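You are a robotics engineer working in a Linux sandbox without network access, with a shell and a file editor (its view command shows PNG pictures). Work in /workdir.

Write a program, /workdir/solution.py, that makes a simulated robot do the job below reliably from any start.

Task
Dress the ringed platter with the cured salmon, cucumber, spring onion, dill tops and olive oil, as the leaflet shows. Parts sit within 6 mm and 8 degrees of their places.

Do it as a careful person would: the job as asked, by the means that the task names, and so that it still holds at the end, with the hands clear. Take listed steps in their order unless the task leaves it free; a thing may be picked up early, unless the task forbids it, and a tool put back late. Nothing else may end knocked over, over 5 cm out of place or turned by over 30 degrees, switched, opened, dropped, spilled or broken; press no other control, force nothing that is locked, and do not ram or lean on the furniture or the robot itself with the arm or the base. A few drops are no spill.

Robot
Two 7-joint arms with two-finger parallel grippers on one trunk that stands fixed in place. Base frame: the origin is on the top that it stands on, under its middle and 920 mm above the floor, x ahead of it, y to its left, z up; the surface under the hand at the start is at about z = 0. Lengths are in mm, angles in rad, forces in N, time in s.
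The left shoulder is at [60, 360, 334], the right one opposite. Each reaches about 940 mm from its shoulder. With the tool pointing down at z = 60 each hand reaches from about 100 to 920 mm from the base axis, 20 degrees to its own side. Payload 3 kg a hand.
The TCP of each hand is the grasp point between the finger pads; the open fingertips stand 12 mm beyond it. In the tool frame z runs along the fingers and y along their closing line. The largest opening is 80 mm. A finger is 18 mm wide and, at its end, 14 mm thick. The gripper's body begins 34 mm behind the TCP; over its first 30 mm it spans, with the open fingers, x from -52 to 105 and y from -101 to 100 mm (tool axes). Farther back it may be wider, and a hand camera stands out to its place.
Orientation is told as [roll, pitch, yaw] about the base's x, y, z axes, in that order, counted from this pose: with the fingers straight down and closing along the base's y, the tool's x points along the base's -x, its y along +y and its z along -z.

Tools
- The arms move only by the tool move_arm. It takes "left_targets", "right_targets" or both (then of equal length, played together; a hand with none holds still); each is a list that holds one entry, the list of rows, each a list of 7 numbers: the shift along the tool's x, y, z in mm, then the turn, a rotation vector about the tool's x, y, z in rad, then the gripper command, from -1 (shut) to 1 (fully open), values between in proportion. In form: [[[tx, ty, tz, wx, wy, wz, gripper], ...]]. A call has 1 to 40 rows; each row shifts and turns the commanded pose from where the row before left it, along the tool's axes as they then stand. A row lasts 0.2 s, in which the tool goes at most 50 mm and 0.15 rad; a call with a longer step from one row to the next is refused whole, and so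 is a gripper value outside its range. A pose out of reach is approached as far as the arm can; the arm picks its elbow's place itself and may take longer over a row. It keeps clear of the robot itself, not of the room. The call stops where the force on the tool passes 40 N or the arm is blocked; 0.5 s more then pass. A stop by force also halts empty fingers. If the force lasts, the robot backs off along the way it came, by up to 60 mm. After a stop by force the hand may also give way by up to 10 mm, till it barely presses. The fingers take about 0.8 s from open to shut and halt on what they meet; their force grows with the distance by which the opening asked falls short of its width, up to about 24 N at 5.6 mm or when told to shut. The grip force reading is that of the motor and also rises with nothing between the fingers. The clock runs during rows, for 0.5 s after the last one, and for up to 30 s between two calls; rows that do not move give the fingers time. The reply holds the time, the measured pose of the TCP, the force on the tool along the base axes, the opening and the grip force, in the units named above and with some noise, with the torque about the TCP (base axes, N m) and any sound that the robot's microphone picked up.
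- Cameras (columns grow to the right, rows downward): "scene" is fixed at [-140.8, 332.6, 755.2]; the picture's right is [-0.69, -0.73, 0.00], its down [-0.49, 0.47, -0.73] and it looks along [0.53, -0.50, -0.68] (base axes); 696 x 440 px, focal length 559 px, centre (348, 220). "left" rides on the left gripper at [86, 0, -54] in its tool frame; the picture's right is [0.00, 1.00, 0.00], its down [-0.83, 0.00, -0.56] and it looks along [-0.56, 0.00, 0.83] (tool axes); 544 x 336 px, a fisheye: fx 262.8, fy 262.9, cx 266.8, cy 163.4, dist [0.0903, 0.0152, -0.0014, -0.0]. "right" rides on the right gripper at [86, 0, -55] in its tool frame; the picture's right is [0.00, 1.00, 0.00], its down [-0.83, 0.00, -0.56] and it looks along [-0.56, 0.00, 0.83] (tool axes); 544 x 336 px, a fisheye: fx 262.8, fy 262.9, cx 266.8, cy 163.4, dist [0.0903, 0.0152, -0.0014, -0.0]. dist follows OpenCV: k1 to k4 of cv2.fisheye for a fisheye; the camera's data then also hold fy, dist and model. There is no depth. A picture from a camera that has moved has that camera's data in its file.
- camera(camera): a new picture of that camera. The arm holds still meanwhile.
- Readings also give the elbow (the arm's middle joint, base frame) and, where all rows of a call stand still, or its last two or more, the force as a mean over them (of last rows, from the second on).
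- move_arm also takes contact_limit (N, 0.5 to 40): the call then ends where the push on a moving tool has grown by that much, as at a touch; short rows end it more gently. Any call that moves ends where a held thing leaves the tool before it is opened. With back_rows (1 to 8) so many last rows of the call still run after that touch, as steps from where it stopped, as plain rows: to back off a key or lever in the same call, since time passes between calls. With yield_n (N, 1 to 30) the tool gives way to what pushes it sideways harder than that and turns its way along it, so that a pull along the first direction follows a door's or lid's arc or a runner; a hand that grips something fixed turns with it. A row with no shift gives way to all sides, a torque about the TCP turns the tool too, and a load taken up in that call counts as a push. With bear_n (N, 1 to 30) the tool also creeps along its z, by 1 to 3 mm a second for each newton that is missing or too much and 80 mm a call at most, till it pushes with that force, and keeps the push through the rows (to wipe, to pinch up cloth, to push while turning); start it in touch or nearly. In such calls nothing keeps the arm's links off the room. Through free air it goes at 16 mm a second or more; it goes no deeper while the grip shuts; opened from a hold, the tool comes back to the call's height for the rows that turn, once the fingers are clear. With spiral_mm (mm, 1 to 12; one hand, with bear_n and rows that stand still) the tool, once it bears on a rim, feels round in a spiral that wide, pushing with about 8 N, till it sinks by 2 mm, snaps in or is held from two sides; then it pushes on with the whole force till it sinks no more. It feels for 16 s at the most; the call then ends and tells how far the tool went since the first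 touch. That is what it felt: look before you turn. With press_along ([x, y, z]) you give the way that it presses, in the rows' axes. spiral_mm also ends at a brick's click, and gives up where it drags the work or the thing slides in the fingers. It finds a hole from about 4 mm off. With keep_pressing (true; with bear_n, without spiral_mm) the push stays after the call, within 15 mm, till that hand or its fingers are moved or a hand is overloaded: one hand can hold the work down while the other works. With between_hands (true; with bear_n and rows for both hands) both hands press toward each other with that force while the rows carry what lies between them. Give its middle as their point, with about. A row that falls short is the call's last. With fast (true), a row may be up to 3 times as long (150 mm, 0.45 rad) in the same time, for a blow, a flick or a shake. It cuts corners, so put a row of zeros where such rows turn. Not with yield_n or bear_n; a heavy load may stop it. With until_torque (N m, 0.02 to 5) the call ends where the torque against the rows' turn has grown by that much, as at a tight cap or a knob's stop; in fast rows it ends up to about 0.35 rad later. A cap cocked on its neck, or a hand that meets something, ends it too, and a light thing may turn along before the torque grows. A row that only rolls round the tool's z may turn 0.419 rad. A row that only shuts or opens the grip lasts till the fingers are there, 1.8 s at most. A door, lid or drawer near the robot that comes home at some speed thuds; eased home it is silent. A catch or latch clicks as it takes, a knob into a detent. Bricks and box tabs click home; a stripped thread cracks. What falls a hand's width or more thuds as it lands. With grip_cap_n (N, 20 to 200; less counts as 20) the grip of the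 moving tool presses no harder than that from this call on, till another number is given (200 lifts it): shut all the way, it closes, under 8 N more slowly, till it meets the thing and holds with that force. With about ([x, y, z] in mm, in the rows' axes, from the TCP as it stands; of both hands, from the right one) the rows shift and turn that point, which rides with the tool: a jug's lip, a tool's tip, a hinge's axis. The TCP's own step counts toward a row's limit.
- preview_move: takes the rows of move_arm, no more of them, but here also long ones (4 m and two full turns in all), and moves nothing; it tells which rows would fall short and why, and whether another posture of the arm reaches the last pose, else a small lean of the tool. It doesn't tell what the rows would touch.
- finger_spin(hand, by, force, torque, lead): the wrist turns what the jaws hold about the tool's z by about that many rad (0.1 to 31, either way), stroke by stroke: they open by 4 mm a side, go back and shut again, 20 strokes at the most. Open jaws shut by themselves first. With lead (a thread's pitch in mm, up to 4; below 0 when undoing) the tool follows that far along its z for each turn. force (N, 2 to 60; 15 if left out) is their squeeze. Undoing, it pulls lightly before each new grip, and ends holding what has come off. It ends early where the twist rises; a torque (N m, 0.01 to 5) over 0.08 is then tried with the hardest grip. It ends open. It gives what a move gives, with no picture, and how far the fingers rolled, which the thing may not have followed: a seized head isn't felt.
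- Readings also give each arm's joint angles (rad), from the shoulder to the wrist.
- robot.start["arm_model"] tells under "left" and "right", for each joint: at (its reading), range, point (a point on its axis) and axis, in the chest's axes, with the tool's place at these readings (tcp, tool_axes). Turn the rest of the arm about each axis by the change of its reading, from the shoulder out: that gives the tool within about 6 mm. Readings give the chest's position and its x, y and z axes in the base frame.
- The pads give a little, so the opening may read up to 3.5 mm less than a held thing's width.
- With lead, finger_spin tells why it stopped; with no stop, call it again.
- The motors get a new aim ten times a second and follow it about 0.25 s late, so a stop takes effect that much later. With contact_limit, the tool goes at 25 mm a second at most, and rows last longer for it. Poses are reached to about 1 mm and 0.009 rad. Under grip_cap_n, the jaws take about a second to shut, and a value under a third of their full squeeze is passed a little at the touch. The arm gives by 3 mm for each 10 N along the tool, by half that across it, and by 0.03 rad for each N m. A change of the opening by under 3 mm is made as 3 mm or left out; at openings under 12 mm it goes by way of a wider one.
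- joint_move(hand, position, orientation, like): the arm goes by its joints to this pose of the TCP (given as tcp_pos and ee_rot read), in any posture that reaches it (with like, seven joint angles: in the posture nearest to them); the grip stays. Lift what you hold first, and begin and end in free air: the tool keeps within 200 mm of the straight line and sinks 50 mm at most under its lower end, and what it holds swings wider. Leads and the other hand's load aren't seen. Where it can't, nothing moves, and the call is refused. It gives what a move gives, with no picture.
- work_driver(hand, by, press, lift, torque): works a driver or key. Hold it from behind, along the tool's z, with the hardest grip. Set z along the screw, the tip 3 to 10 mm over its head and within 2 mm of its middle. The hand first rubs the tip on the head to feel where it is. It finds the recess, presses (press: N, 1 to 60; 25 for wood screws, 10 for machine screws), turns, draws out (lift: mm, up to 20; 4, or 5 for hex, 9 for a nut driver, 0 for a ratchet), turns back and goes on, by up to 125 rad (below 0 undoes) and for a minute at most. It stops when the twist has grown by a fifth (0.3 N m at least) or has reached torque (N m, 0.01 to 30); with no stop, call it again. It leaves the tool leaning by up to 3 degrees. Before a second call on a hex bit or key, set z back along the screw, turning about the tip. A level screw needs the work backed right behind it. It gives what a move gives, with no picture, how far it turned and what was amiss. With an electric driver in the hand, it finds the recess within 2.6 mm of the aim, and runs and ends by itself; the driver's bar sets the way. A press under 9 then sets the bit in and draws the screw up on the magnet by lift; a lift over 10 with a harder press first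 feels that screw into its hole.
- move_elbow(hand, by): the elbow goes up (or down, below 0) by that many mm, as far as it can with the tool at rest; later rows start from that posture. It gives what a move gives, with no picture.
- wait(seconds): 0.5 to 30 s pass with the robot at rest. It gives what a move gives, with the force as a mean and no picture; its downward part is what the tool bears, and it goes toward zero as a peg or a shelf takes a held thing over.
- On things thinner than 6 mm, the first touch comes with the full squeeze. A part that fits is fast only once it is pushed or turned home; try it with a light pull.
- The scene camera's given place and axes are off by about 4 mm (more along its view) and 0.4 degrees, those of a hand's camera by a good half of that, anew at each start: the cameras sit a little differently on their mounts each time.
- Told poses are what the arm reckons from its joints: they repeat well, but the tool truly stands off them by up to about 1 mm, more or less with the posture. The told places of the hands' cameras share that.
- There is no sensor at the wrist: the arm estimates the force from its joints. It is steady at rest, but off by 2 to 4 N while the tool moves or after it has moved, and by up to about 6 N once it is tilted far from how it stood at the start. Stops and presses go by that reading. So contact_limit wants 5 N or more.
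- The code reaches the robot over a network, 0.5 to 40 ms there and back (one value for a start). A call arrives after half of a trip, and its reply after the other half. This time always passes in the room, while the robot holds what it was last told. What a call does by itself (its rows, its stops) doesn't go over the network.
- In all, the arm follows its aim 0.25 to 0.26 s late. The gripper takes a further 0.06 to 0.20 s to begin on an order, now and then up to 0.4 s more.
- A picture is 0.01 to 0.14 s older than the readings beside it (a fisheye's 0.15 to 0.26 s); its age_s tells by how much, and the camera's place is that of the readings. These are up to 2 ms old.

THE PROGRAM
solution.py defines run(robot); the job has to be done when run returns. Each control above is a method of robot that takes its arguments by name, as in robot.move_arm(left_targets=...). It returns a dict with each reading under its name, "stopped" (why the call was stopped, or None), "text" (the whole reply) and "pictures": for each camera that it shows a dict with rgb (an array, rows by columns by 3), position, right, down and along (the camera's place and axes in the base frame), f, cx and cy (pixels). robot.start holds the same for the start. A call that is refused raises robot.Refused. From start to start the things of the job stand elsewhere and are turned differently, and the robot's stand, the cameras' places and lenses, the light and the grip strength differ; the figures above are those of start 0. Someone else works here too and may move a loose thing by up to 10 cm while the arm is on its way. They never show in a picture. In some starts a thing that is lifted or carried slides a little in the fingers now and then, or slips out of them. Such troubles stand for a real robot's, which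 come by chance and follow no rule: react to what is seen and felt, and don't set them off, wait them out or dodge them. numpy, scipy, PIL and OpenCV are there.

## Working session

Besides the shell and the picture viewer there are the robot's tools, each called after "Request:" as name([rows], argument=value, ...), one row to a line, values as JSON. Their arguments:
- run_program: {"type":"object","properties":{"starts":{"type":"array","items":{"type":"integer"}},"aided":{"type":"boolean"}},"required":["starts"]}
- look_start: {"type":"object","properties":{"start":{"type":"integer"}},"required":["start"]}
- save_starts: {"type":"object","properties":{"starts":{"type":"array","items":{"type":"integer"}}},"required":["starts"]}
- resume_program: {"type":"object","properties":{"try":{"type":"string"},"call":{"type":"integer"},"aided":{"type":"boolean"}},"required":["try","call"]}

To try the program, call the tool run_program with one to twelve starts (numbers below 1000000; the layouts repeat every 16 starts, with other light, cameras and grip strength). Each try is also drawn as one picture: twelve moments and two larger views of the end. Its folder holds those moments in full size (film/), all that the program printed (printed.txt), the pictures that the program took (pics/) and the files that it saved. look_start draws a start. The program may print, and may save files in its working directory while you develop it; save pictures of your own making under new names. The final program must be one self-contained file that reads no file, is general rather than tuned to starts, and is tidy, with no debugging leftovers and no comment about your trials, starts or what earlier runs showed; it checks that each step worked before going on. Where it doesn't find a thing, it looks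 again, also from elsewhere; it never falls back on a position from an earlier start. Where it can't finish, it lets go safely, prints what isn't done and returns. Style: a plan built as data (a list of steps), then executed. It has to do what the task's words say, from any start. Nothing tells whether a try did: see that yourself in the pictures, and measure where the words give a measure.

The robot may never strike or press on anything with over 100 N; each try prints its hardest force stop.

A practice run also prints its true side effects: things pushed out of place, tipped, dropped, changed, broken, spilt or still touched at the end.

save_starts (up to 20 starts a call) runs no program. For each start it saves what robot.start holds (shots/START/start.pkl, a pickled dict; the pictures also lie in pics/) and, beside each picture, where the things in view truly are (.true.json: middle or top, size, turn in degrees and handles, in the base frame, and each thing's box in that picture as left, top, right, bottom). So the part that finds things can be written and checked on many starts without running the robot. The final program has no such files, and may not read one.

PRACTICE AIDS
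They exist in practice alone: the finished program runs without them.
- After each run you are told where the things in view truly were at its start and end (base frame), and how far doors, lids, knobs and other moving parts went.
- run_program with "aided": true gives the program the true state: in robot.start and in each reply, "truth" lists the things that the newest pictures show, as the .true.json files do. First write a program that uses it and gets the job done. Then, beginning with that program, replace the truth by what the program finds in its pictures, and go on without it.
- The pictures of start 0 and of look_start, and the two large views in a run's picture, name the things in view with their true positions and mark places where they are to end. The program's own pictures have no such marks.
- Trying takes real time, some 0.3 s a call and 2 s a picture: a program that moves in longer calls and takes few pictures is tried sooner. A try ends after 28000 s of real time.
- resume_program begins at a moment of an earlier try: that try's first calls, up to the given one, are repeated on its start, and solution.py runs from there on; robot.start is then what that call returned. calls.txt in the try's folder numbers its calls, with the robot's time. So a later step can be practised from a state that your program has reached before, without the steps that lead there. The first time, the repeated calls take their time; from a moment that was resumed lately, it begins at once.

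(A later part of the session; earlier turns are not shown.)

```bash
cd /workdir/dev; cat src/40_view.py src/50_counter.py src/52_fit.py
```

```text
# ---------------------------------------------------------------- pictures


class Lens:
    """A hand camera: its fisheye, its white, and how it sits against where it is said to sit."""

    def __init__(self, picture):
        self.focal = np.array([picture["f"], picture["fy"]])
        self.centre = np.array([picture["cx"], picture["cy"]])
        self.terms = [*picture["dist"][::-1], 1.0]
        self.correction = np.eye(4)
        self.white = None

    def project(self, points):
        across = np.maximum(np.hypot(points[..., 0], points[..., 1]), 1e-9)
        angle = np.minimum(np.arctan2(across, points[..., 2]), 1.8)
        bent = angle * np.polyval(self.terms, angle * angle)
        return points[..., :2] * (bent / across)[..., None] * self.focal + self.centre


def camera_pose(picture):
    axes = np.array([picture["right"], picture["down"], picture["along"]]).T
    return pose(picture["position"], Rotation.from_matrix(axes).as_matrix())


def sample(image, spots):
    """The image's values at pixel places (..., 2)."""
    if image.ndim == 3:
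        return np.stack([sample(image[..., k], spots) for k in range(3)], -1)
    return ndimage.map_coordinates(image, [spots[..., 1], spots[..., 0]], np.float32, order=1,
                                   mode="nearest")


def ramp(value, low, high):
    return np.clip((value - low) / (high - low), 0, 1)


def between(value, low, high, soft):
    return ramp(np.minimum(value - low, high - value), -soft, soft)


# Tests on red, green and blue, which are scaled so that the platter has 100 of each.
COLOURS = {
    "green": lambda r, g, b: ramp((1.15 * g - r - 0.15 * b - 0.6) / (g + 4), 0.02, 0.1) * (b < g),
    "stalk": lambda r, g, b: ramp(g / (r + 0.5), 0.9, 0.96) * between(b / (g + 0.5), 0.2, 0.95, 0.05),
    "red": lambda r, g, b: ramp((r - 1.55 * g) / (r + 5), 0.02, 0.16),
    "yellow": lambda r, g, b: between((r - 1.5) / (g + 0.5), 0.96, 1.27, 0.04)
    * ramp((b + 1) / (g + 0.5), 0.44, 0.3),
    "wood": lambda r, g, b: between(r / (g + 0.5), 1.14, 1.5, 0.04)
    * between(b / (g + 0.5), 0.35, 0.9, 0.05) * ramp(g, 16, 26),
    "pale": lambda r, g, b: between(b / (r + 0.5), 0.75, 1.35, 0.06) * ramp(g, 25, 40),
    "white": lambda r, g, b: between(b / (r + 0.5), 0.8, 1.3, 0.06) * ramp(g, 50, 66),
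    "grey": lambda r, g, b: between(b / (r + 0.5), 0.65, 1.4, 0.06) * ramp(g, 66, 50)
    * (1 - COLOURS["green"](r, g, b)),
    "blue": lambda r, g, b: ramp(b / (g + 3), 1.2, 1.6),
    "dark": lambda r, g, b: ramp(np.maximum(r, b), 32, 22) * (1 - COLOURS["green"](r, g, b)),
}


class View:
    """One picture of a hand camera, with the places where the robot itself is in the way."""

    def __init__(self, picture, lens, tool, gap, bodies):
        self.rgb, self.lens = np.asarray(picture["rgb"]), lens
        self.told = camera_pose(picture)
        self.masks = {}
        self.clear_depth = np.full(self.rgb.shape[:2], 5000, np.float32)
        hand = np.split(finger_points(gap), 2)
        hand += [np.array([(x, y + d, z) for x in (-20, 24) for d in (0, 20) for z in (-34, -50)])
                 for y in range(-100, 100, 20)]
        for ball in sorted(bodies, key=lambda ball: -norm(ball[:3] - self.eye)):
            sight = ball[:3] - self.eye
            if angle_between(sight, self.told[:3, 2]) < 1.3:
                self.cover(carried(pose(ball[:3], swing(UP, sight)), circle(ball[3], 0, 16)),
                           norm(sight))
        for points in hand:
            self.cover(carried(tool, points), 0, margin=9)
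        self.clear_depth[[0, 1, -2, -1]] = self.clear_depth[:, [0, 1, -2, -1]] = 0

    def cover(self, points, depth, margin=0):
        hull = cv2.convexHull(self.project(points).round().astype(np.int32))
        cv2.fillConvexPoly(self.clear_depth, hull, float(depth))
        cv2.polylines(self.clear_depth, [hull], True, float(depth), 2 * margin + 1)

    @property
    def frame(self):
        return self.told @ self.lens.correction

    @property
    def eye(self):
        return self.frame[:3, 3]

    def project(self, points):
        frame = self.frame
        return self.lens.project((points - frame[:3, 3]) @ frame[:3, :3])

    def shows(self, points, spots=None):
        """Whether each point is in the picture and not behind the robot."""
        spots = self.project(points) if spots is None else spots
        index = np.clip(spots.round().astype(int), 0, np.array(self.rgb.shape[1::-1]) - 1)
        return self.clear_depth[index[..., 1], index[..., 0]] > norm(points - self.eye)

    def unexplained(self, scene, but=()):
        """An image that is 0 where the leaflet or a known part shows, and 1 elsewhere."""
        image = np.ones(self.rgb.shape[:2], np.uint8)
        cv2.fillPoly(image, [self.project(scene.leaflet_outline()).astype(np.int32)], 0)
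        for part in set(scene.parts) - set(but):
            for low, high, radius in part.kind.bulk:
                points = np.vstack([circle(radius + 3, h, 16) for h in (low - 2, high + 3)])
                spots = self.project(carried(part.frame, points))
                if angle_between(part.middle - self.eye, self.told[:3, 2]) < 1.3:
                    cv2.fillConvexPoly(image, cv2.convexHull(spots.round().astype(np.int32)), 0)
        return image

    def pixel_size(self, point):
        return norm(point - self.eye) / self.lens.focal[0]

    def mask(self, colour):
        """How surely each pixel has the colour, from 0 to 1."""
        if colour not in self.masks:
            smooth = cv2.GaussianBlur(self.rgb.astype(np.float32), (0, 0), 0.8)
            r, g, b = np.moveaxis(smooth * (100 / self.lens.white), -1, 0)
            self.masks[colour] = COLOURS[colour](r, g, b).astype(np.float32)
        return self.masks[colour]


def consensus(views, points, image_of, prior=0.0):
    """The mean, over the views that show each point, of an image made from each view."""
    total, weight = np.zeros(points.shape[:-1]), np.full(points.shape[:-1], prior + 1e-6)
    for view in views:
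        spots = view.project(points)
        shown = view.shows(points, spots)
        total += shown * sample(image_of(view), spots)
        weight += shown
    return total / weight


def coloured(views, points, colour):
    return consensus(views, points, lambda view: view.mask(colour))
# ---------------------------------------------------------------- mapping the counter


def brightness(view):
    return view.rgb.min(-1)


def ring_pattern(views, middle):
    """How clearly six rings stand round `middle`, and the bearing of the foremost one."""
    bearings = np.arange(-30, 30, 0.5) * DEG
    centres = middle + RING_CIRCLE * heading(bearings[:, None] + np.arange(6) * np.pi / 3)
    radii = RING_RADIUS + np.array([-3.0, 0.0, 3.0])[:, None, None]
    points = centres[:, :, None, None] + circle(radii, RING_TOP, 24)
    level = np.log(consensus(views, points, brightness) + 10)
    ridge = np.clip(level[:, :, 1] - level[:, :, ::2].mean(2), -0.1, 0.1).mean((1, 2))
    return ridge.max() - np.median(ridge), bearings[np.argmax(ridge)]


def find_discs(views):
    """Middle and radius of each pale disc that is about as large as the platter."""
    level = consensus(views, map_points(PLATTER_RIM), brightness)
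    pale = ramp(level / np.percentile(level, 93), 0.35, 0.6).astype(np.float32)
    radius = norm(np.stack(np.mgrid[-45:46, -45:46], -1)) * MAP_CELL
    inside, around = radius < PLATTER_RADIUS - 2, np.abs(radius - PLATTER_RADIUS - 9) < 7
    score = cv2.filter2D(pale, -1, inside / inside.sum() - around / around.sum())
    peaks = (score == ndimage.maximum_filter(score, 50)) & (score > 0.55)
    for middle in map_points(0)[peaks]:
        with suppress(Setback):
            yield fit_rim(views, middle)


def rim_edges(view, middle, radius, reach):
    """Where a pale disc's rim is seen: directions from its middle, pixels and pixel normals."""
    outward = circle(1.0, 0, 120)
    steps = np.linspace(-reach, reach, 61)
    points = middle + PLATTER_RIM * UP + outward[:, None] * (radius + steps)[:, None]
    spots = view.project(points)
    level = sample(brightness(view), spots)
    fall = -ndimage.gaussian_filter1d(level, 2.0, order=1) / np.percentile(level, 75)
    edge = spots[np.arange(len(spots)), fall.argmax(1)]
    good = view.shows(points, spots).all(1) & (level[:, -1] < 0.45 * level[:, 0])
    good &= fall.max(1) > 0.5 * np.percentile(fall.max(1), 75)
    along = unit(np.roll(spots[:, 30], 1, 0) - np.roll(spots[:, 30], -1, 0))
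    return outward[good], edge[good], (along[:, ::-1] * [1, -1])[good]


def fit_rim(views, middle, lenses=()):
    """Middle and radius of a pale disc. The `lenses` are calibrated on its rim as well."""
    def residuals(values, edges):
        for k, lens in enumerate(lenses):
            offset = values[3 + 6 * k:9 + 6 * k]
            lens.correction = pose(2.0 * offset[:3], rotation_matrix(0.25 * DEG * offset[3:]))
        misses = [((view.project([*values[:2], PLATTER_RIM] + values[2] * outward) - edge)
                   * normals).sum(-1) for view, (outward, edge, normals) in zip(views, edges)]
        known = [0.5 * len(lenses) * (values[2] - PLATTER_RADIUS)] * 40
        return np.concatenate(misses + [known, values[3:]])

    values = np.r_[middle[:2], PLATTER_RADIUS, np.zeros(6 * len(lenses))]
    for reach in (14, 7, 4):
        edges = [rim_edges(view, np.r_[values[:2], 0], values[2], reach) for view in views]
        if sum(len(edge[0]) for edge in edges) < 60:
            raise Setback("the rim of the platter does not show")
        values = least_squares(residuals, values, args=(edges,), loss="soft_l1").x
    return np.r_[values[:2], 0], values[2]


def register(view, scene):
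    """Shift a view so that it shows the platter's rim where it is known to be.

    Returns the shift, which is how far the hand truly stands off, or None if the rim is not there.
    """
    middle, total = scene.platter[:3, 3], np.zeros(3)
    for reach in (5, 3):
        outward, edge, normals = rim_edges(view, middle - total, scene.platter_radius, reach)
        points = middle + PLATTER_RIM * UP + scene.platter_radius * outward
        clear = ~scene.hides(points, view.eye)

        def misses(shift):
            across = ((view.project(points - shift) - edge) * normals).sum(-1)
            return np.r_[across[clear], shift]

        found = least_squares(misses, total, loss="cauchy", f_scale=0.7)
        if (np.abs(found.fun) < 1).sum() < 18:
            return None
        total = found.x
    view.told = shifted(view.told, total)
    return total


def platter_white(views, middle):
    points = middle + circle(np.array([10, 55, 68, 80])[:, None, None], PLATTER_FLOOR, 36)
    colours = [sample(view.rgb, view.project(points))[view.shows(points)] for view in views]
    return np.median(np.vstack(colours), 0)


def best_rectangle(evidence, middle):
    """Frame and sides of the rectangle round `middle` that takes in the most of a map."""
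    step, half = 2.0, 130
    grid = np.moveaxis(step * np.mgrid[-half:half + 1, -half:half + 1, :1], 0, -1)[:, :, 0]
    found = []
    for bearing in np.arange(-45, 45) * DEG:
        frame = pose(middle, turn(UP, bearing))
        image = map_lookup(evidence, carried(frame, grid))
        spans = np.array([(half - 15, half + 15)] * 2)
        for axis in (0, 1, 0, 1):
            total = np.cumsum(np.moveaxis(image, axis, 0)[:, slice(*spans[1 - axis])].sum(1))
            spans[axis] = total[:half].argmin() + 1, half + total[half:].argmax() + 1
        centre = pose([*(step * (spans.mean(1) - half - 0.5)), 0])
        found.append((np.ptp(total[spans[1] - 1]), frame @ centre, step * np.ptp(spans, axis=1)))
    return max(found, key=lambda entry: entry[0])[1:]


def find_leaflet(views, platter):
    """The frame at the middle of the leaflet's lower edge, or None."""
    cells = map_points(3)
    pale = (coloured(views, cells, "pale") > 0.6) & (cells[..., 0] > platter[0] + 110)
    pale &= np.abs(cells[..., 1] - platter[1]) < 330
    pale = ndimage.binary_opening(pale, np.ones((5, 25)))
    columns = np.flatnonzero(pale.any(0))
    edge = cells[pale.argmax(0)[columns], columns]
    normals = heading(np.arange(-30, 30.1, 0.5) * DEG)
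    depths = normals @ edge.T
    if len(edge) < 80:
        return None
    on_line = np.abs(depths - np.median(depths, 1)[:, None]) < 2.5
    best = np.argmax(ndimage.gaussian_filter1d(on_line.mean(1), 1.5))
    if on_line[best].sum() < 70:
        return None
    ends = edge[np.abs(depths[best] - np.median(depths[best])) < 9][[0, -1]]
    return pose(ends.mean(0) * [1, 1, 0], swing(np.eye(3)[0], normals[best] + [0, 1e-5, 0]))


def find_rack(views, scene):
    """The frame of the wooden rack, or None."""
    cells = map_points(RACK_SIZE[2])
    wood = coloured(views, cells, "wood").astype(np.float32)
    window = np.stack(np.mgrid[-42:43, -42:43], -1) * MAP_CELL
    best = (0.55, None)
    for bearing in np.arange(0, 180, 1.5) * DEG:
        off = rectangle_distance(window @ turn(UP, bearing)[:2, :2], RACK_SIZE)
        inside, around = ramp(off, 1.5, -1.5), between(off, 0, 15, 1.5)
        score = cv2.filter2D(wood, -1, inside / inside.sum() - around / around.sum())
        score *= scene.in_work_area(cells)
        if score.max() > best[0]:
            place = cells[np.unravel_index(score.argmax(), score.shape)] * [1, 1, 0]
            best = (score.max(), pose(place, turn(UP, bearing)))
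    return best[1]


def map_surfaces(views, scene):
    """Enter other plates, the cutting boards and the bare counter in the scene."""
    scene.plates = [(middle[:2], radius, PLATE_TOP) for middle, radius in find_discs(views)
                    if norm(middle - scene.platter[:3, 3]) > PLATTER_RADIUS]
    cells = map_points(BOARD_TOP)
    free = (scene.leaflet_distance(cells) > 12) & (scene.column_distance(cells) > 45)
    for middle, radius, _ in scene.discs():
        free &= norm(cells[..., :2] - middle) > radius + 8
    dark = coloured(views, cells, "dark")
    grey = consensus(views, cells, lambda view: np.maximum(view.mask("dark"), view.mask("grey")))
    scene.boards = np.full(MAP_SHAPE, 200.0)
    for colour in ("white", "blue"):
        evidence = np.where(free, coloured(views, cells, colour) - grey - 0.05, -1.0)
        seeds = ndimage.uniform_filter(evidence, 25) * scene.in_work_area(cells)
        while seeds.max() > 0.35:
            seed = np.unravel_index(seeds.argmax(), MAP_SHAPE)
            frame, sides = best_rectangle(evidence, cells[seed])
            off = rectangle_distance(carried(inverse(frame), cells), sides)
            seeds[off < 40] = 0
            if grey[off < -5].mean() < 0.2 and dark[np.abs(off - 10) < 5].mean() > 0.45:
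                scene.boards = np.minimum(scene.boards, off)
    scene.bare = MAP_CELL * ndimage.distance_transform_edt((dark > 0.3) & (scene.boards > 0))
# ---------------------------------------------------------------- measuring a part

# How far a guess may be off: sideways, in height, in tilt; and how far to search for edges.
Doubt = namedtuple("Doubt", "sideways height tilt reaches")
ROUGH = Doubt(12.0, 4.0, 20 * DEG, (9, 6, 4, 2.5, 2))
CLOSE = Doubt(4.0, 4.0, 12 * DEG, (5, 3, 2))
LEVEL = Doubt(8.0, 0.02, 0.02 * DEG, (5, 3, 2))
HELD = Doubt(3.0, 3.0, 6 * DEG, (7, 5, 3, 2))
SLID = Doubt(2.0, 2.0, 0.02 * DEG, (7, 5, 3, 2))
SOCKETED = Doubt(4.0, 0.02, 1 * DEG, (4, 2))
Edges = namedtuple("Edges", "points spots normals weights")


def silhouette(part, view):
    """Points of the part's frame that outline its colour in the view, and their pixel normals."""
    points = np.vstack([circle(radius, height, 40) for height, radius in part.kind.outline])
    spots = view.project(carried(part.frame, points)).astype(np.float32)
    if part.kind is OIL:
        seen = [cv2.pointPolygonTest(spots[40:] if k < 40 else spots[:40], spot.tolist(), False) > 0
                for k, spot in enumerate(spots)]
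        if sum(seen) < 8:
            return np.zeros((0, 3)), np.zeros((0, 2))
        points, spots = points[seen], spots[seen]
    hull = cv2.convexHull(spots, returnPoints=False)[:, 0]
    hull = np.r_[hull, hull[0]]
    way = np.r_[0, np.cumsum(norm(np.diff(spots[hull], axis=0)))]
    marks = np.linspace(0, way[-1], 72, endpoint=False)
    piece = np.searchsorted(way, marks, "right") - 1
    normals = unit(spots[hull[piece + 1]] - spots[hull[piece]])[:, ::-1] * [1, -1]
    points = np.stack([np.interp(marks, way, column) for column in points[hull].T], -1)
    real = points[:, 2] < (part.kind.outline[-1][0] - 0.1 if part.kind.slender else np.inf)
    return points[real], normals[real]


def colour_edges(part, view, reach):
    """Where the part's colour ends, searched across its expected outline."""
    points, normals = silhouette(part, view)
    spots = view.project(carried(part.frame, points))
    size = view.pixel_size(part.middle)
    steps = np.arange(-int(2 * reach / size) - 8, int(2 * reach / size) + 9) / 2
    lines = spots[:, None] + steps[:, None] * normals[:, None]
    kernel = np.r_[np.ones(6), 0, -np.ones(6)] / 6

    def filtered(values, weights):
        return ndimage.correlate1d(values, weights, axis=1, mode="nearest")

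    colours = sample(view.rgb, lines)
    if part.kind is ONION:  # its stalk fades from green to white
        contrast = norm(filtered(np.sqrt(colours / view.lens.white), kernel))
        fall = filtered(sample(view.mask("stalk"), lines), kernel.clip(0)) * np.tanh(4 * contrast)
    else:
        fall = filtered(sample(view.mask(part.kind.colour), lines), kernel)
    best = (fall * (1 - 0.5 * (steps / steps[-1]) ** 2)).argmax(1)
    change = norm(ndimage.gaussian_filter1d(colours, 1.2, axis=1, order=1))
    change = change ** 4 * np.exp(-((steps - steps[best, None] + 0.3) / 1.7) ** 2) + 1e-12
    spots = spots + ((change * steps).sum(1) / change.sum(1))[:, None] * normals
    return Edges(points, spots, normals, ramp(fall[np.arange(len(best)), best], 0.25, 0.6))


def rim_band(part, view, reach):
    """Where the bright rim on top of a cup or dish is seen."""
    height, radius, width = part.kind.rim
    outward = circle(1.0, 0, 48)
    steps = np.arange(-reach - width, reach + width + 0.01, 0.25)
    lines = view.project(carried(part.frame, outward[:, None] * (radius + steps)[:, None]
                                 + height * UP))
    level = np.sqrt(sample(view.rgb, lines) @ ([0.0, 0.4, 0.6] / view.lens.white))
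    rise = ndimage.gaussian_filter1d(level, 2.0, order=1, mode="nearest")
    half = round(2 * width)
    band = np.sqrt(np.maximum(rise[:, :-2 * half], 0) * np.maximum(-rise[:, 2 * half:], 0))
    band *= 1 - 0.5 * (steps[half:-half] / steps[half]) ** 2
    spots = lines[np.arange(len(lines)), half + band.argmax(1)]
    ring = lines[:, len(steps) // 2]
    along = unit(np.roll(ring, 1, 0) - np.roll(ring, -1, 0))
    return Edges(radius * outward + height * UP, spots, along[:, ::-1] * [1, -1],
                 ramp(band.max(1), 0.004, 0.015))


def seen_edges(part, view, scene, reach, but):
    """All edges of the part that nothing hides in the view."""
    found = [colour_edges(part, view, reach)]
    if part.kind.rim and angle_between(view.eye - part.at(part.kind.height), part.axis) < 62 * DEG:
        found.append(rim_band(part, view, reach))
    edges = Edges(*(np.concatenate(column) for column in zip(*found)))
    points = carried(part.frame, edges.points)
    clear = view.shows(points) & view.shows(points, edges.spots)
    clear &= ~scene.hides(points, view.eye, but)
    if part.kind is DILL and part.tilt < 45 * DEG:
        clear &= ~scene.green_behind(points, view.eye, but)
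    return Edges(*(column[clear] for column in edges))


def fit(guess, views, scene, doubt, but=()):
    """The part as the views show it, and the share of its edges that bear this out."""
    scales = np.array([doubt.sideways, doubt.sideways, doubt.height, doubt.tilt, doubt.tilt])
    across = guess.frame[:3, :2]

    def changed(values):
        change = values * scales
        spin = rotation_matrix(across @ change[3:])
        return pose(guess.middle + change[:3], spin) @ pose(-guess.middle)

    def misses(values, seen):
        frame = changed(values)
        return np.concatenate([((view.project(carried(frame, edges.points)) - edges.spots)
                                * edges.normals).sum(-1) / blur for view, edges, blur in seen])

    values = np.zeros(5)
    for reach in doubt.reaches:
        part, seen = guess.moved(changed(values)), []
        back = inverse(changed(values)) @ part.frame
        for view in views:
            edges = seen_edges(part, view, scene, reach, but)
            blur = np.hypot(0.7, 0.6 / view.pixel_size(part.middle))
            seen.append((view, edges._replace(points=carried(back, edges.points)), blur))
        if sum(len(edges.points) for _, edges, _ in seen) < 12:
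            return guess, 0.0
        weights = np.concatenate([edges.weights for _, edges, _ in seen])
        for _ in range(4):
            miss = misses(values, seen)
            slopes = np.stack([misses(values + 0.01 * e, seen) - miss for e in np.eye(5)], 1) / 0.01
            trust = 0.2 * weights / (1 + (miss / (0.6 * reach)) ** 2)
            values = values - np.linalg.solve(slopes.T * trust @ slopes + np.eye(5),
                                              slopes.T * trust @ miss + values)
    agreement = weights * np.exp(-(misses(values, seen) / 2) ** 2)
    return guess.moved(changed(values)), agreement.mean()


def overlaps(parts, views, scene, but=()):
    """How well each of some accounts of one part covers the patch of its colour, from 0 to 1."""
    shared, joint = np.zeros(len(parts)), np.full(len(parts), 1e-6)
    for view in views:
        drawn = np.zeros((len(parts), *view.rgb.shape[:2]), np.uint8)
        for image, part in zip(drawn, parts):
            crown = [circle(radius, height, 12) for height, radius in part.kind.crown]
            for points in [silhouette(part, view)[0], np.reshape(crown, (-1, 3))]:
                points = carried(part.frame, points)
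                points = points[scene.rack_distance(points) > -1]
                if len(points):
                    spots = (8 * view.project(points)).astype(np.int32)
                    cv2.fillConvexPoly(image, cv2.convexHull(spots), 1, shift=3)
        size = view.pixel_size(parts[0].middle)
        window = cv2.dilate(drawn.max(0), np.ones((3, 3)), iterations=1 + int(9 / size))
        window = (window * view.unexplained(scene, but) > 0) & (view.clear_depth > 1000)
        seen, drawn = view.mask(parts[0].kind.colour)[window], drawn[:, window]
        shared += size * np.minimum(drawn, seen).sum(1)
        joint += size * np.maximum(drawn, seen).sum(1)
    return shared / joint
```

```bash
cd /workdir/dev; cat src/54_detect.py src/80_lookout.py
```

```text
# ---------------------------------------------------------------- finding parts

VOXEL = 4.0
FAIR_AGREEMENT = 0.45


def carve(views, points, colour, scene):
    """How surely each point lies in something of the colour that is none of the known parts."""
    flat = points.reshape(-1, 3)
    hits, misses, open_ = np.zeros(len(flat)), np.zeros(len(flat)), np.arange(len(flat))
    for view in views:
        spots = view.project(flat[open_])
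        shown = view.shows(flat[open_], spots)
        weight = sample(view.unexplained(scene), spots[shown])
        value = sample(cv2.dilate(view.mask(colour), np.ones((2, 2))), spots[shown] + 0.5)
        hits[open_[shown]] += weight * value
        misses[open_[shown]] += weight * (1 - value)
        open_ = open_[misses[open_] < 3.5 + 2 * hits[open_]]
    return (hits / (hits + misses + 0.01) * ramp(hits, 1.0, 1.5)).reshape(points.shape[:-1])


def best_views(views, point, count=5):
    """Views that show the surroundings of the point from near by and from different sides."""
    around = point + circle(22, 0, 8)
    worth = np.array([view.shows(around).mean() ** 2 / view.pixel_size(point) for view in views])
    lines = np.array([view.eye - point for view in views])
    chosen = []
    while len(chosen) < count and worth.max() > 0.01:
        chosen.append(views[worth.argmax()])
        worth *= ramp(angle_between(lines, lines[worth.argmax()]), 0, 30 * DEG)
    return chosen


def face_colours(part, views, height, radii):
    """Colours on rings across the part at that height, from the view that faces them best."""
    outward = part.axis * np.sign(height - part.kind.height / 2)
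    points = carried(part.frame, circle(np.array(radii)[:, None, None], height, 36))
    facing = [np.cos(angle_between(view.eye - part.middle, outward)) * view.shows(points).mean()
              for view in views]
    view = views[np.argmax(facing)]
    return sample(view.rgb, view.project(points)) * 100 / view.lens.white


def paleness(part, views):
    """How pale the green on top of the part is: a cup's cut face is, a curl's skin is not."""
    r, g, b = np.moveaxis(face_colours(part, views, 25, (15, 17, 19, 21)), -1, 0)
    return np.median((b / (g + 5) * (b < 0.9 * g)).max(0))


def turned_round(part):
    return Part(part.kind, part.at(part.kind.outline[-1][0]), -part.axis)


def flat_end_down(part, views):
    """A lying salmon roll, with its foot at the end that is smooth."""
    roughness = [np.log(face_colours(part, views, height, (7, 9, 11))[..., 0] + 6).std()
                 for height, _ in part.kind.outline]
    return part if roughness[0] < roughness[1] else turned_round(part)


def drooping(part, views, scene, but):
    """A dill top in the rack, leaning to the side to which its head spreads."""
    sides = unit(np.cross(UP, [view.eye - part.middle for view in views]))
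    steps, offsets = np.arange(-22, 23), []
    for view, side in zip(views, sides):
        points = part.at(np.arange(45, 95)[:, None, None]) + steps[:, None] * side
        green = sample(view.mask("green") * view.unexplained(scene, but), view.project(points))
        offsets.append((green @ steps).sum() / (green.sum() + 1))
    axis = unit(UP + 3 * DEG * unit(np.linalg.lstsq(sides, offsets, rcond=0.1)[0]))
    return Part(part.kind, part.at(28) - 28 * axis, axis)


def settled(part, views, scene, but=()):
    """A part that seems to stand level or in the rack, taken as standing exactly so."""
    if part.kind.slender:
        if part.tilt < 25 * DEG:
            foot = np.r_[part.middle[:2], RACK_FLOOR]
            if scene.rack_distance(foot[None])[0] < 0:
                part = fit(Part(part.kind, foot, UP), views, scene, SOCKETED, but)[0]
                return drooping(part, views, scene, but) if part.kind is DILL else part
        return part
    ground = scene.support(part.foot[None])[0]
    ends = np.array([part.foot, part.at(part.kind.height)])
    lying = np.r_[part.middle[:2], ground + part.kind.outline[0][1]]
    if abs(part.axis[2]) < 0.2 and norm(part.middle - lying) < 4 and not np.ptp(scene.support(ends)):
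        axis = unit(part.axis * [1, 1, 0])
        return Part(part.kind, lying - axis * part.kind.height / 2, axis)
    level = np.ptp(scene.support(part.foot + circle(0.3 * part.kind.radius, 0, 8))) == 0
    if part.tilt > (10 if level else 6) * DEG or abs(part.foot[2] - ground) > 3.5:
        return part
    if scene.support(part.foot + circle(part.kind.radius - 2, 0, 16)).max() > ground:
        return part
    return fit(Part(part.kind, np.r_[part.middle[:2], ground], UP), views, scene, LEVEL, but)[0]


def round_part_at(middle, kind, views, scene):
    """The best account of a round part at about that place, and how well it agrees."""
    def attempt(kind, axis):
        return fit(Part(kind, middle - axis * kind.height / 2, axis), views, scene, ROUGH)

    part, agreement = attempt(kind, UP)
    if kind is CURL:
        cup, as_cup = attempt(CUP, UP)
        if paleness(part, views) + as_cup - agreement > 0.22:
            part, agreement = cup, as_cup
    if kind is SALMON or part.kind is CURL and agreement < 0.55:
        lying = max((attempt(kind, axis) for axis in circle(1.0, 0, 8)[:4]), key=lambda f: f[1])
        if lying[1] > agreement + 0.04:
            part, agreement = lying
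    if part.tilt > 130 * DEG:
        part = turned_round(part)
    return part, agreement


def find_round_parts(views, scene, points, kind):
    """Enter in the scene the parts of the kind's colour and size that it lacks."""
    filled = carve(views, points, kind.colour, scene) * scene.may_hold_part(points)
    sides = np.array([1.25 * kind.radius, 1.25 * kind.radius, 4 if kind is OIL else 16]) / VOXEL
    if kind is OIL:
        sides[:2] = 4
    solid = ndimage.uniform_filter(filled, sides.round()) > 0.68
    score = ndimage.gaussian_filter(filled, kind.radius / VOXEL / 2, mode="constant") * solid
    raised = points[..., 2] - scene.support(points[:, :, :1]) - kind.height / 2
    score *= np.where(np.abs(raised) < 6, 2, 1)
    while score.max() > 0:
        index = np.unravel_index(score.argmax(), score.shape)
        middle = points[index] - UP * (raised[index] if abs(raised[index]) < 6 else 0)
        score *= norm((points - middle) * [1, 1, 0.4]) > 1.3 * kind.radius
        part, agreement = round_part_at(middle, kind, best_views(views, middle), scene)
        part.agreement = agreement
        if agreement > FAIR_AGREEMENT and scene.has_room_for(part):
            scene.parts.append(part)


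def longest_streak(filled, points):
    """The two ends of the best filled straight line of voxels, or None."""
    seeds = np.argwhere(filled > 0.6)
    if not len(seeds):
        return None
    seeds = seeds[::1 + len(seeds) // 1500]
    rise = (np.arange(300) + 0.5) / 300
    ways = heading(2.4 * np.arange(300)) * np.sqrt(1 - rise ** 2)[:, None] + rise[:, None] * UP
    soft = 0.7 * filled + 0.3 * ndimage.gaussian_filter(filled, 1.0)

    def along(seed, way, steps):
        index = seed[..., None, :] + way[..., None, :] * steps[:, None]
        return ndimage.map_coordinates(soft, np.moveaxis(index, -1, 0), order=1)

    score = along(seeds[:, None], ways, np.linspace(-6.5, 6.5, 10)).mean(-1)
    k, j = np.unravel_index(score.argmax(), score.shape)
    if score[k, j] < 0.33:
        return None
    steps = np.arange(0, 14, 0.5)
    ends = [sign * steps[np.cumsum(along(seeds[k], sign * ways[j], steps) - 0.3).argmax()]
            for sign in (-1, 1)]
    return [points[tuple(seeds[k])] + VOXEL * end * ways[j] for end in ends]


def find_parts_in_rack(views, scene, points):
    """Enter in the scene the parts in the holes of the rack that it lacks."""
    for foot in carried(scene.rack, np.array([(x, 0, RACK_FLOOR) for x in RACK_HOLES])):
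        stalk = foot + circle(1.5, 0, 4) + UP * np.arange(26, 56, 3)[:, None, None]
        if (norm(points[..., 0, :] - foot).min() < 10 and scene.has_room_for(Part(ONION, foot, UP))
                and carve(views, stalk, "green", scene).mean() > 0.5):
            near = best_views(views, foot + 40 * UP)
            guesses = [fit(Part(kind, foot, UP), near, scene, SOCKETED)[0] for kind in (ONION, DILL)]
            cover = overlaps(guesses, near, scene)
            if cover.max() > 0.25:
                scene.parts.append(guesses[cover.argmax()])
                guesses[cover.argmax()].cover = cover


def find_slender_parts(views, scene, points):
    """Enter in the scene the onion brushes and dill tops that it lacks."""
    filled = carve(views, points, "green", scene) * scene.may_hold_part(points)
    while (ends := longest_streak(filled, points)) is not None:
        middle, axis = np.mean(ends, 0), unit(ends[1] - ends[0] + 1e-3 * UP)
        near = best_views(views, middle)
        guesses = [Part(kind, head - way * (kind.height + 1), way) for kind in (ONION, DILL)
                   for head, way in zip(ends, (-axis, axis))]
        guesses = [fit(guess, near, scene, ROUGH)[0] for guess in guesses]
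        guesses = [replace(guess, foot=guess.at(shift)) for guess in guesses
                   for shift in range(-32, 25, 4)]
        cover = overlaps(guesses, near, scene)
        part, agreement = fit(guesses[cover.argmax()], near, scene, CLOSE)
        part.cover = cover.reshape(4,-1).max(1)
        streak = Part(ONION, middle - axis * ONION.height / 2, axis)
        filled *= streak.distance(points) > 1
        part.agreement = agreement
        if agreement > FAIR_AGREEMENT and scene.has_room_for(part):
            scene.parts.append(part)
            left = filled > 0.1
            filled[left] = carve(views, points[left], "green", scene)


def find_parts(views, scene, low, high):
    """Enter in the scene all parts between two corners of the counter that it lacks."""
    points = np.stack(np.mgrid[low[0]:high[0]:VOXEL, low[1]:high[1]:VOXEL, 2:96:VOXEL], -1)
    known = len(scene.parts)
    for kind in (CURL, SALMON, OIL):
        find_round_parts(views, scene, points, kind)
    if scene.rack is not None:
        find_parts_in_rack(views, scene, points)
    find_slender_parts(views, scene, points)
    for part in scene.parts[known:]:
        measure(part, views, scene)
    for part in scene.parts[known:][::-1]:
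        if not scene.has_room_for(part):
            scene.parts.remove(part)


def is_gone(part, views, scene):
    """Whether a view has a free sight of where the part was, and does not show it there."""
    if part.kind.slender:
        core = np.array([part.at(h) for h in np.linspace(4, 0.85 * part.kind.height, 16)])
    else:
        height = part.kind.outline[0][0] + 3 if part.kind is OIL else 0.75 * part.kind.height
        core = carried(part.frame, circle(0.55 * part.kind.radius, height, 16))
    shares = []
    for view in views:
        free = view.shows(core) & ~scene.hides(core, view.eye, [part])
        if free.sum() > 5:
            mask = cv2.dilate(view.mask(part.kind.colour), np.ones((5, 5)))
            shares.append(sample(mask, view.project(core[free])).mean())
    return bool(shares) and np.mean(shares) < 0.6


def measure(part, views, scene):
    """Bring a part of the scene up to date, and tell whether the views bear it out."""
    views = best_views(views, part.middle)
    found, agreement = fit(part, views, scene, CLOSE, [part])
    part.agreement = agreement
    if agreement < FAIR_AGREEMENT:
        return False
    found = settled(found, views, scene, [part])
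    part.foot, part.axis = found.foot, found.axis
    return True


def measure_seated(part, views, scene):
    """The same for a part that was set into another; a slender one can only tip in its hole."""
    if is_gone(part, views, scene):
        return False
    if part.kind is DILL:  # too little of its stem is left in sight to be measured
        return True
    found, agreement = fit(part, views, scene, LEVEL, [part])
    needed = 0.3 if part.kind is OIL else FAIR_AGREEMENT  # its rim hardly shows against white
    if agreement < needed:
        return False
    if part.kind.slender:
        part.axis = unit(found.at(part.kind.outline[-1][0] - 4) - part.foot)
    else:
        part.foot = found.foot
    return True
# ---------------------------------------------------------------- keeping track of the counter

SURVEY_HEIGHT, SWEEP_HEIGHT = 440.0, 290.0
# Where to look for the platter: ahead of the robot first, then farther to the sides.
SURVEY_SPOTS = [[(480, -400), (340, -280), (480, -130), (340, 20)],
                [(480, 150), (340, 280), (340, -560)]]
# Where to look for the parts, counted from the platter.
SWEEP_SPOTS = [(130, -280), (-70, -330), (-40, -200), (130, -100), (-80, -10), (130, 80),
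               (-100, 170), (170, 260), (-60, 330), (200, 370)]


class Lookout:
    """Maps the counter with the hand cameras and keeps the map up to date."""

    def __init__(self, arms, scene):
        self.arms, self.scene = arms, scene
        self.sweeps = 0
        self.platter_lost = False

    def survey(self):
        arm, scene, views = self.arms[0], self.scene, []
        arm.take_the_floor()
        for spots in SURVEY_SPOTS:
            views += self.views_down([(x, y, SURVEY_HEIGHT) for x, y in spots], 90 * DEG)
            if self.find_platter(views):
                break
        else:
            raise Setback("the ringed platter is not to be seen")
        self.sweep(views)
        scene.unknown = 0.0

    def views_down(self, eyes, bearing):
        """Pictures straight down from as many of the places as a hand can reach."""
        views = []
        for eye in eyes:
            for arm in self.arms:
                with suppress(Setback):
                    arm.take_the_floor()
                    views.append(arm.look_down(np.array(eye, float), bearing))
                    break
        return views

    def find_platter(self, views):
        """Enter the platter and the leaflet in the scene, and tell whether they were found."""
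        scene = self.scene
        for middle, _ in sorted(find_discs(views), key=lambda disc: abs(disc[1] - PLATTER_RADIUS)):
            for arm in self.arms:
                arm.lens.white = platter_white(views, middle)
            leaflet = find_leaflet(views, middle)
            if leaflet is not None:
                scene.platter, scene.leaflet, scene.unknown = pose(middle), leaflet, DILL.height
                if self.calibrate(views):
                    return True
        return False

    def calibrate(self, survey):
        """Calibrate both cameras on the disc taken for the platter; tell whether it has rings."""
        scene, views = self.scene, list(survey)
        for arm in self.arms[::-1]:
            arm.take_the_floor()
            own = []
            for distance, slant in ((270, 15), (200, 35), (200, 35), (220, 30)):
                target = scene.platter[:3, 3] + PLATTER_RIM * UP
                with suppress(Setback):
                    own.append(arm.look_at(target, distance, slant * DEG, own[1:]))
            views += own
        lenses = [arm.lens for arm in self.arms if any(view.lens is arm.lens for view in views)]
        middle, scene.platter_radius = fit_rim(views, scene.platter[:3, 3], lenses)
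        for lens in lenses:
            lens.white = platter_white([view for view in views if view.lens is lens], middle)
        for view in views:
            view.masks.clear()
        clearness, bearing = ring_pattern(views[len(survey):], middle)
        scene.platter = pose(middle, turn(UP, bearing))
        return clearness > 0.04

    def sweep(self, earlier=()):
        """Look over the whole counter, from other places each time, and map it anew."""
        scene = self.scene
        middle = scene.platter[:3, 3] + 30 * min(self.sweeps, 1) * heading(2.4 * self.sweeps)
        self.sweeps += 1
        views = self.views_down([middle + (x, y, SWEEP_HEIGHT) for x, y in SWEEP_SPOTS], 0)
        views += earlier
        scene.rack = find_rack(views, scene)
        map_surfaces(views, scene)
        self.review(views, (90, middle[1] - 370), (760, middle[1] + 440))

    def review(self, views, low, high):
        """Between two corners, forget the loose parts that are gone and enter the new ones."""
        scene = self.scene
        for part in scene.loose_parts():
            inside = (part.middle[:2] > low).all() and (part.middle[:2] < high).all()
            if inside and is_gone(part, best_views(views, part.middle), scene):
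                scene.parts.remove(part)
        find_parts(views, scene, low, high)

    def views_of(self, point, distance, slant, sides):
        """A picture of the point for each entry of `sides`, which lists the sides to prefer."""
        views = []
        right, left = self.arms
        far = norm(point - right.chain.shoulder) > norm(point - left.chain.shoulder) + 130
        for toward in sides:
            for arm in (left, right) if right.load or far and not left.load else (right, left):
                with suppress(Setback):
                    arm.take_the_floor()
                    views.append(arm.look_at(point, distance, slant, views, toward))
                    break
        if len(views) < 2:
            raise Setback("no camera gets a look at a place")
        return views

    def platter_views(self, arms):
        """A picture from each of the hands where it is, set right by the platter's rim."""
        views = [arm.look() for arm in arms]
        errors = [register(view, self.scene) for view in views]
        for arm, error in zip(arms, errors):
            arm.error = np.zeros(3) if error is None else error
        self.platter_lost = len(views) > 1 and all(error is None for error in errors)
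        if self.platter_lost:
            raise Setback("the platter is not where it was")
        return views

    def views_round(self, point, distance=200):
        """Pictures of a point on the platter from three sides, set right by its rim."""
        views = self.views_of(point, distance, 45 * DEG, [()] * 3)
        for view in views:
            register(view, self.scene)
        return views

    def find_platter_again(self):
        scene, old = self.scene, self.scene.platter
        views = self.views_of(old[:3, 3], 330, 20 * DEG, [()] * 3)
        for middle, _ in find_discs(views):
            if norm(middle - old[:3, 3]) < 150:
                scene.platter = pose(middle, turn(UP, ring_pattern(views, middle)[1]))
                self.platter_lost = False
        for part in set(scene.parts) - set(scene.loose_parts()):
            part.foot = part.moved(scene.platter @ inverse(old)).foot

    def look_over_platter(self):
        """Take back the steps whose parts are no longer on the platter."""
        views = self.views_round(self.scene.platter[:3, 3] + 30 * UP, 260)
        for part in self.scene.parts:
            if part.step and is_gone(part, views, self.scene):
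                part.step = None

    def search_round(self, point):
        views = self.views_of(point * [1, 1, 0], 240, 28 * DEG, [()] * 4)
        self.review(views, point[:2] - 150, point[:2] + 150)

    def inspect(self, part):
        """Look closely at where the part was; return the part that is there now, or None."""
        scene, middle = self.scene, part.middle
        views = self.views_of(middle, 175, 32 * DEG, [()] * 3)
        scene.parts.remove(part)
        self.review(views, middle[:2] - 125, middle[:2] + 125)
        found = min(scene.loose_parts(), key=lambda other: norm(other.middle - middle), default=None)
        if found is None or norm(found.middle - middle) > 20:
            if is_gone(part, views, scene) or not measure(part, views, scene):
                return None
            scene.parts.append(found := part)
        found.inspected, found.failures = True, part.failures
        if found.kind is SALMON and found.tilt > 60 * DEG:
            views = self.views_of(middle, 150, 55 * DEG, [[found.axis], [-found.axis]])
            turned = flat_end_down(found, views)
            found.foot, found.axis = turned.foot, turned.axis
        return found

    def inspect_lookalikes(self, kind):
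        for part in self.scene.loose_parts():
            alike = (part.kind.colour, part.kind.slender) == (kind.colour, kind.slender)
            if alike and not part.inspected and part in self.scene.parts:
                self.inspect(part)
            if self.scene.loose_parts(kind):
                return

    def find(self, kind, near):
        """A loose part of the kind, freshly measured."""
        searches = [self.sweep, lambda: self.inspect_lookalikes(kind)]
        for _ in range(10):
            loose = self.scene.loose_parts(kind)
            if loose:
                part = self.inspect(min(loose, key=lambda p: (p.failures, norm(p.middle - near))))
                if part and part.kind is kind:
                    return part
            elif searches:
                searches.pop(0)()
        raise Setback(f"no {kind.name} is to be seen")
```

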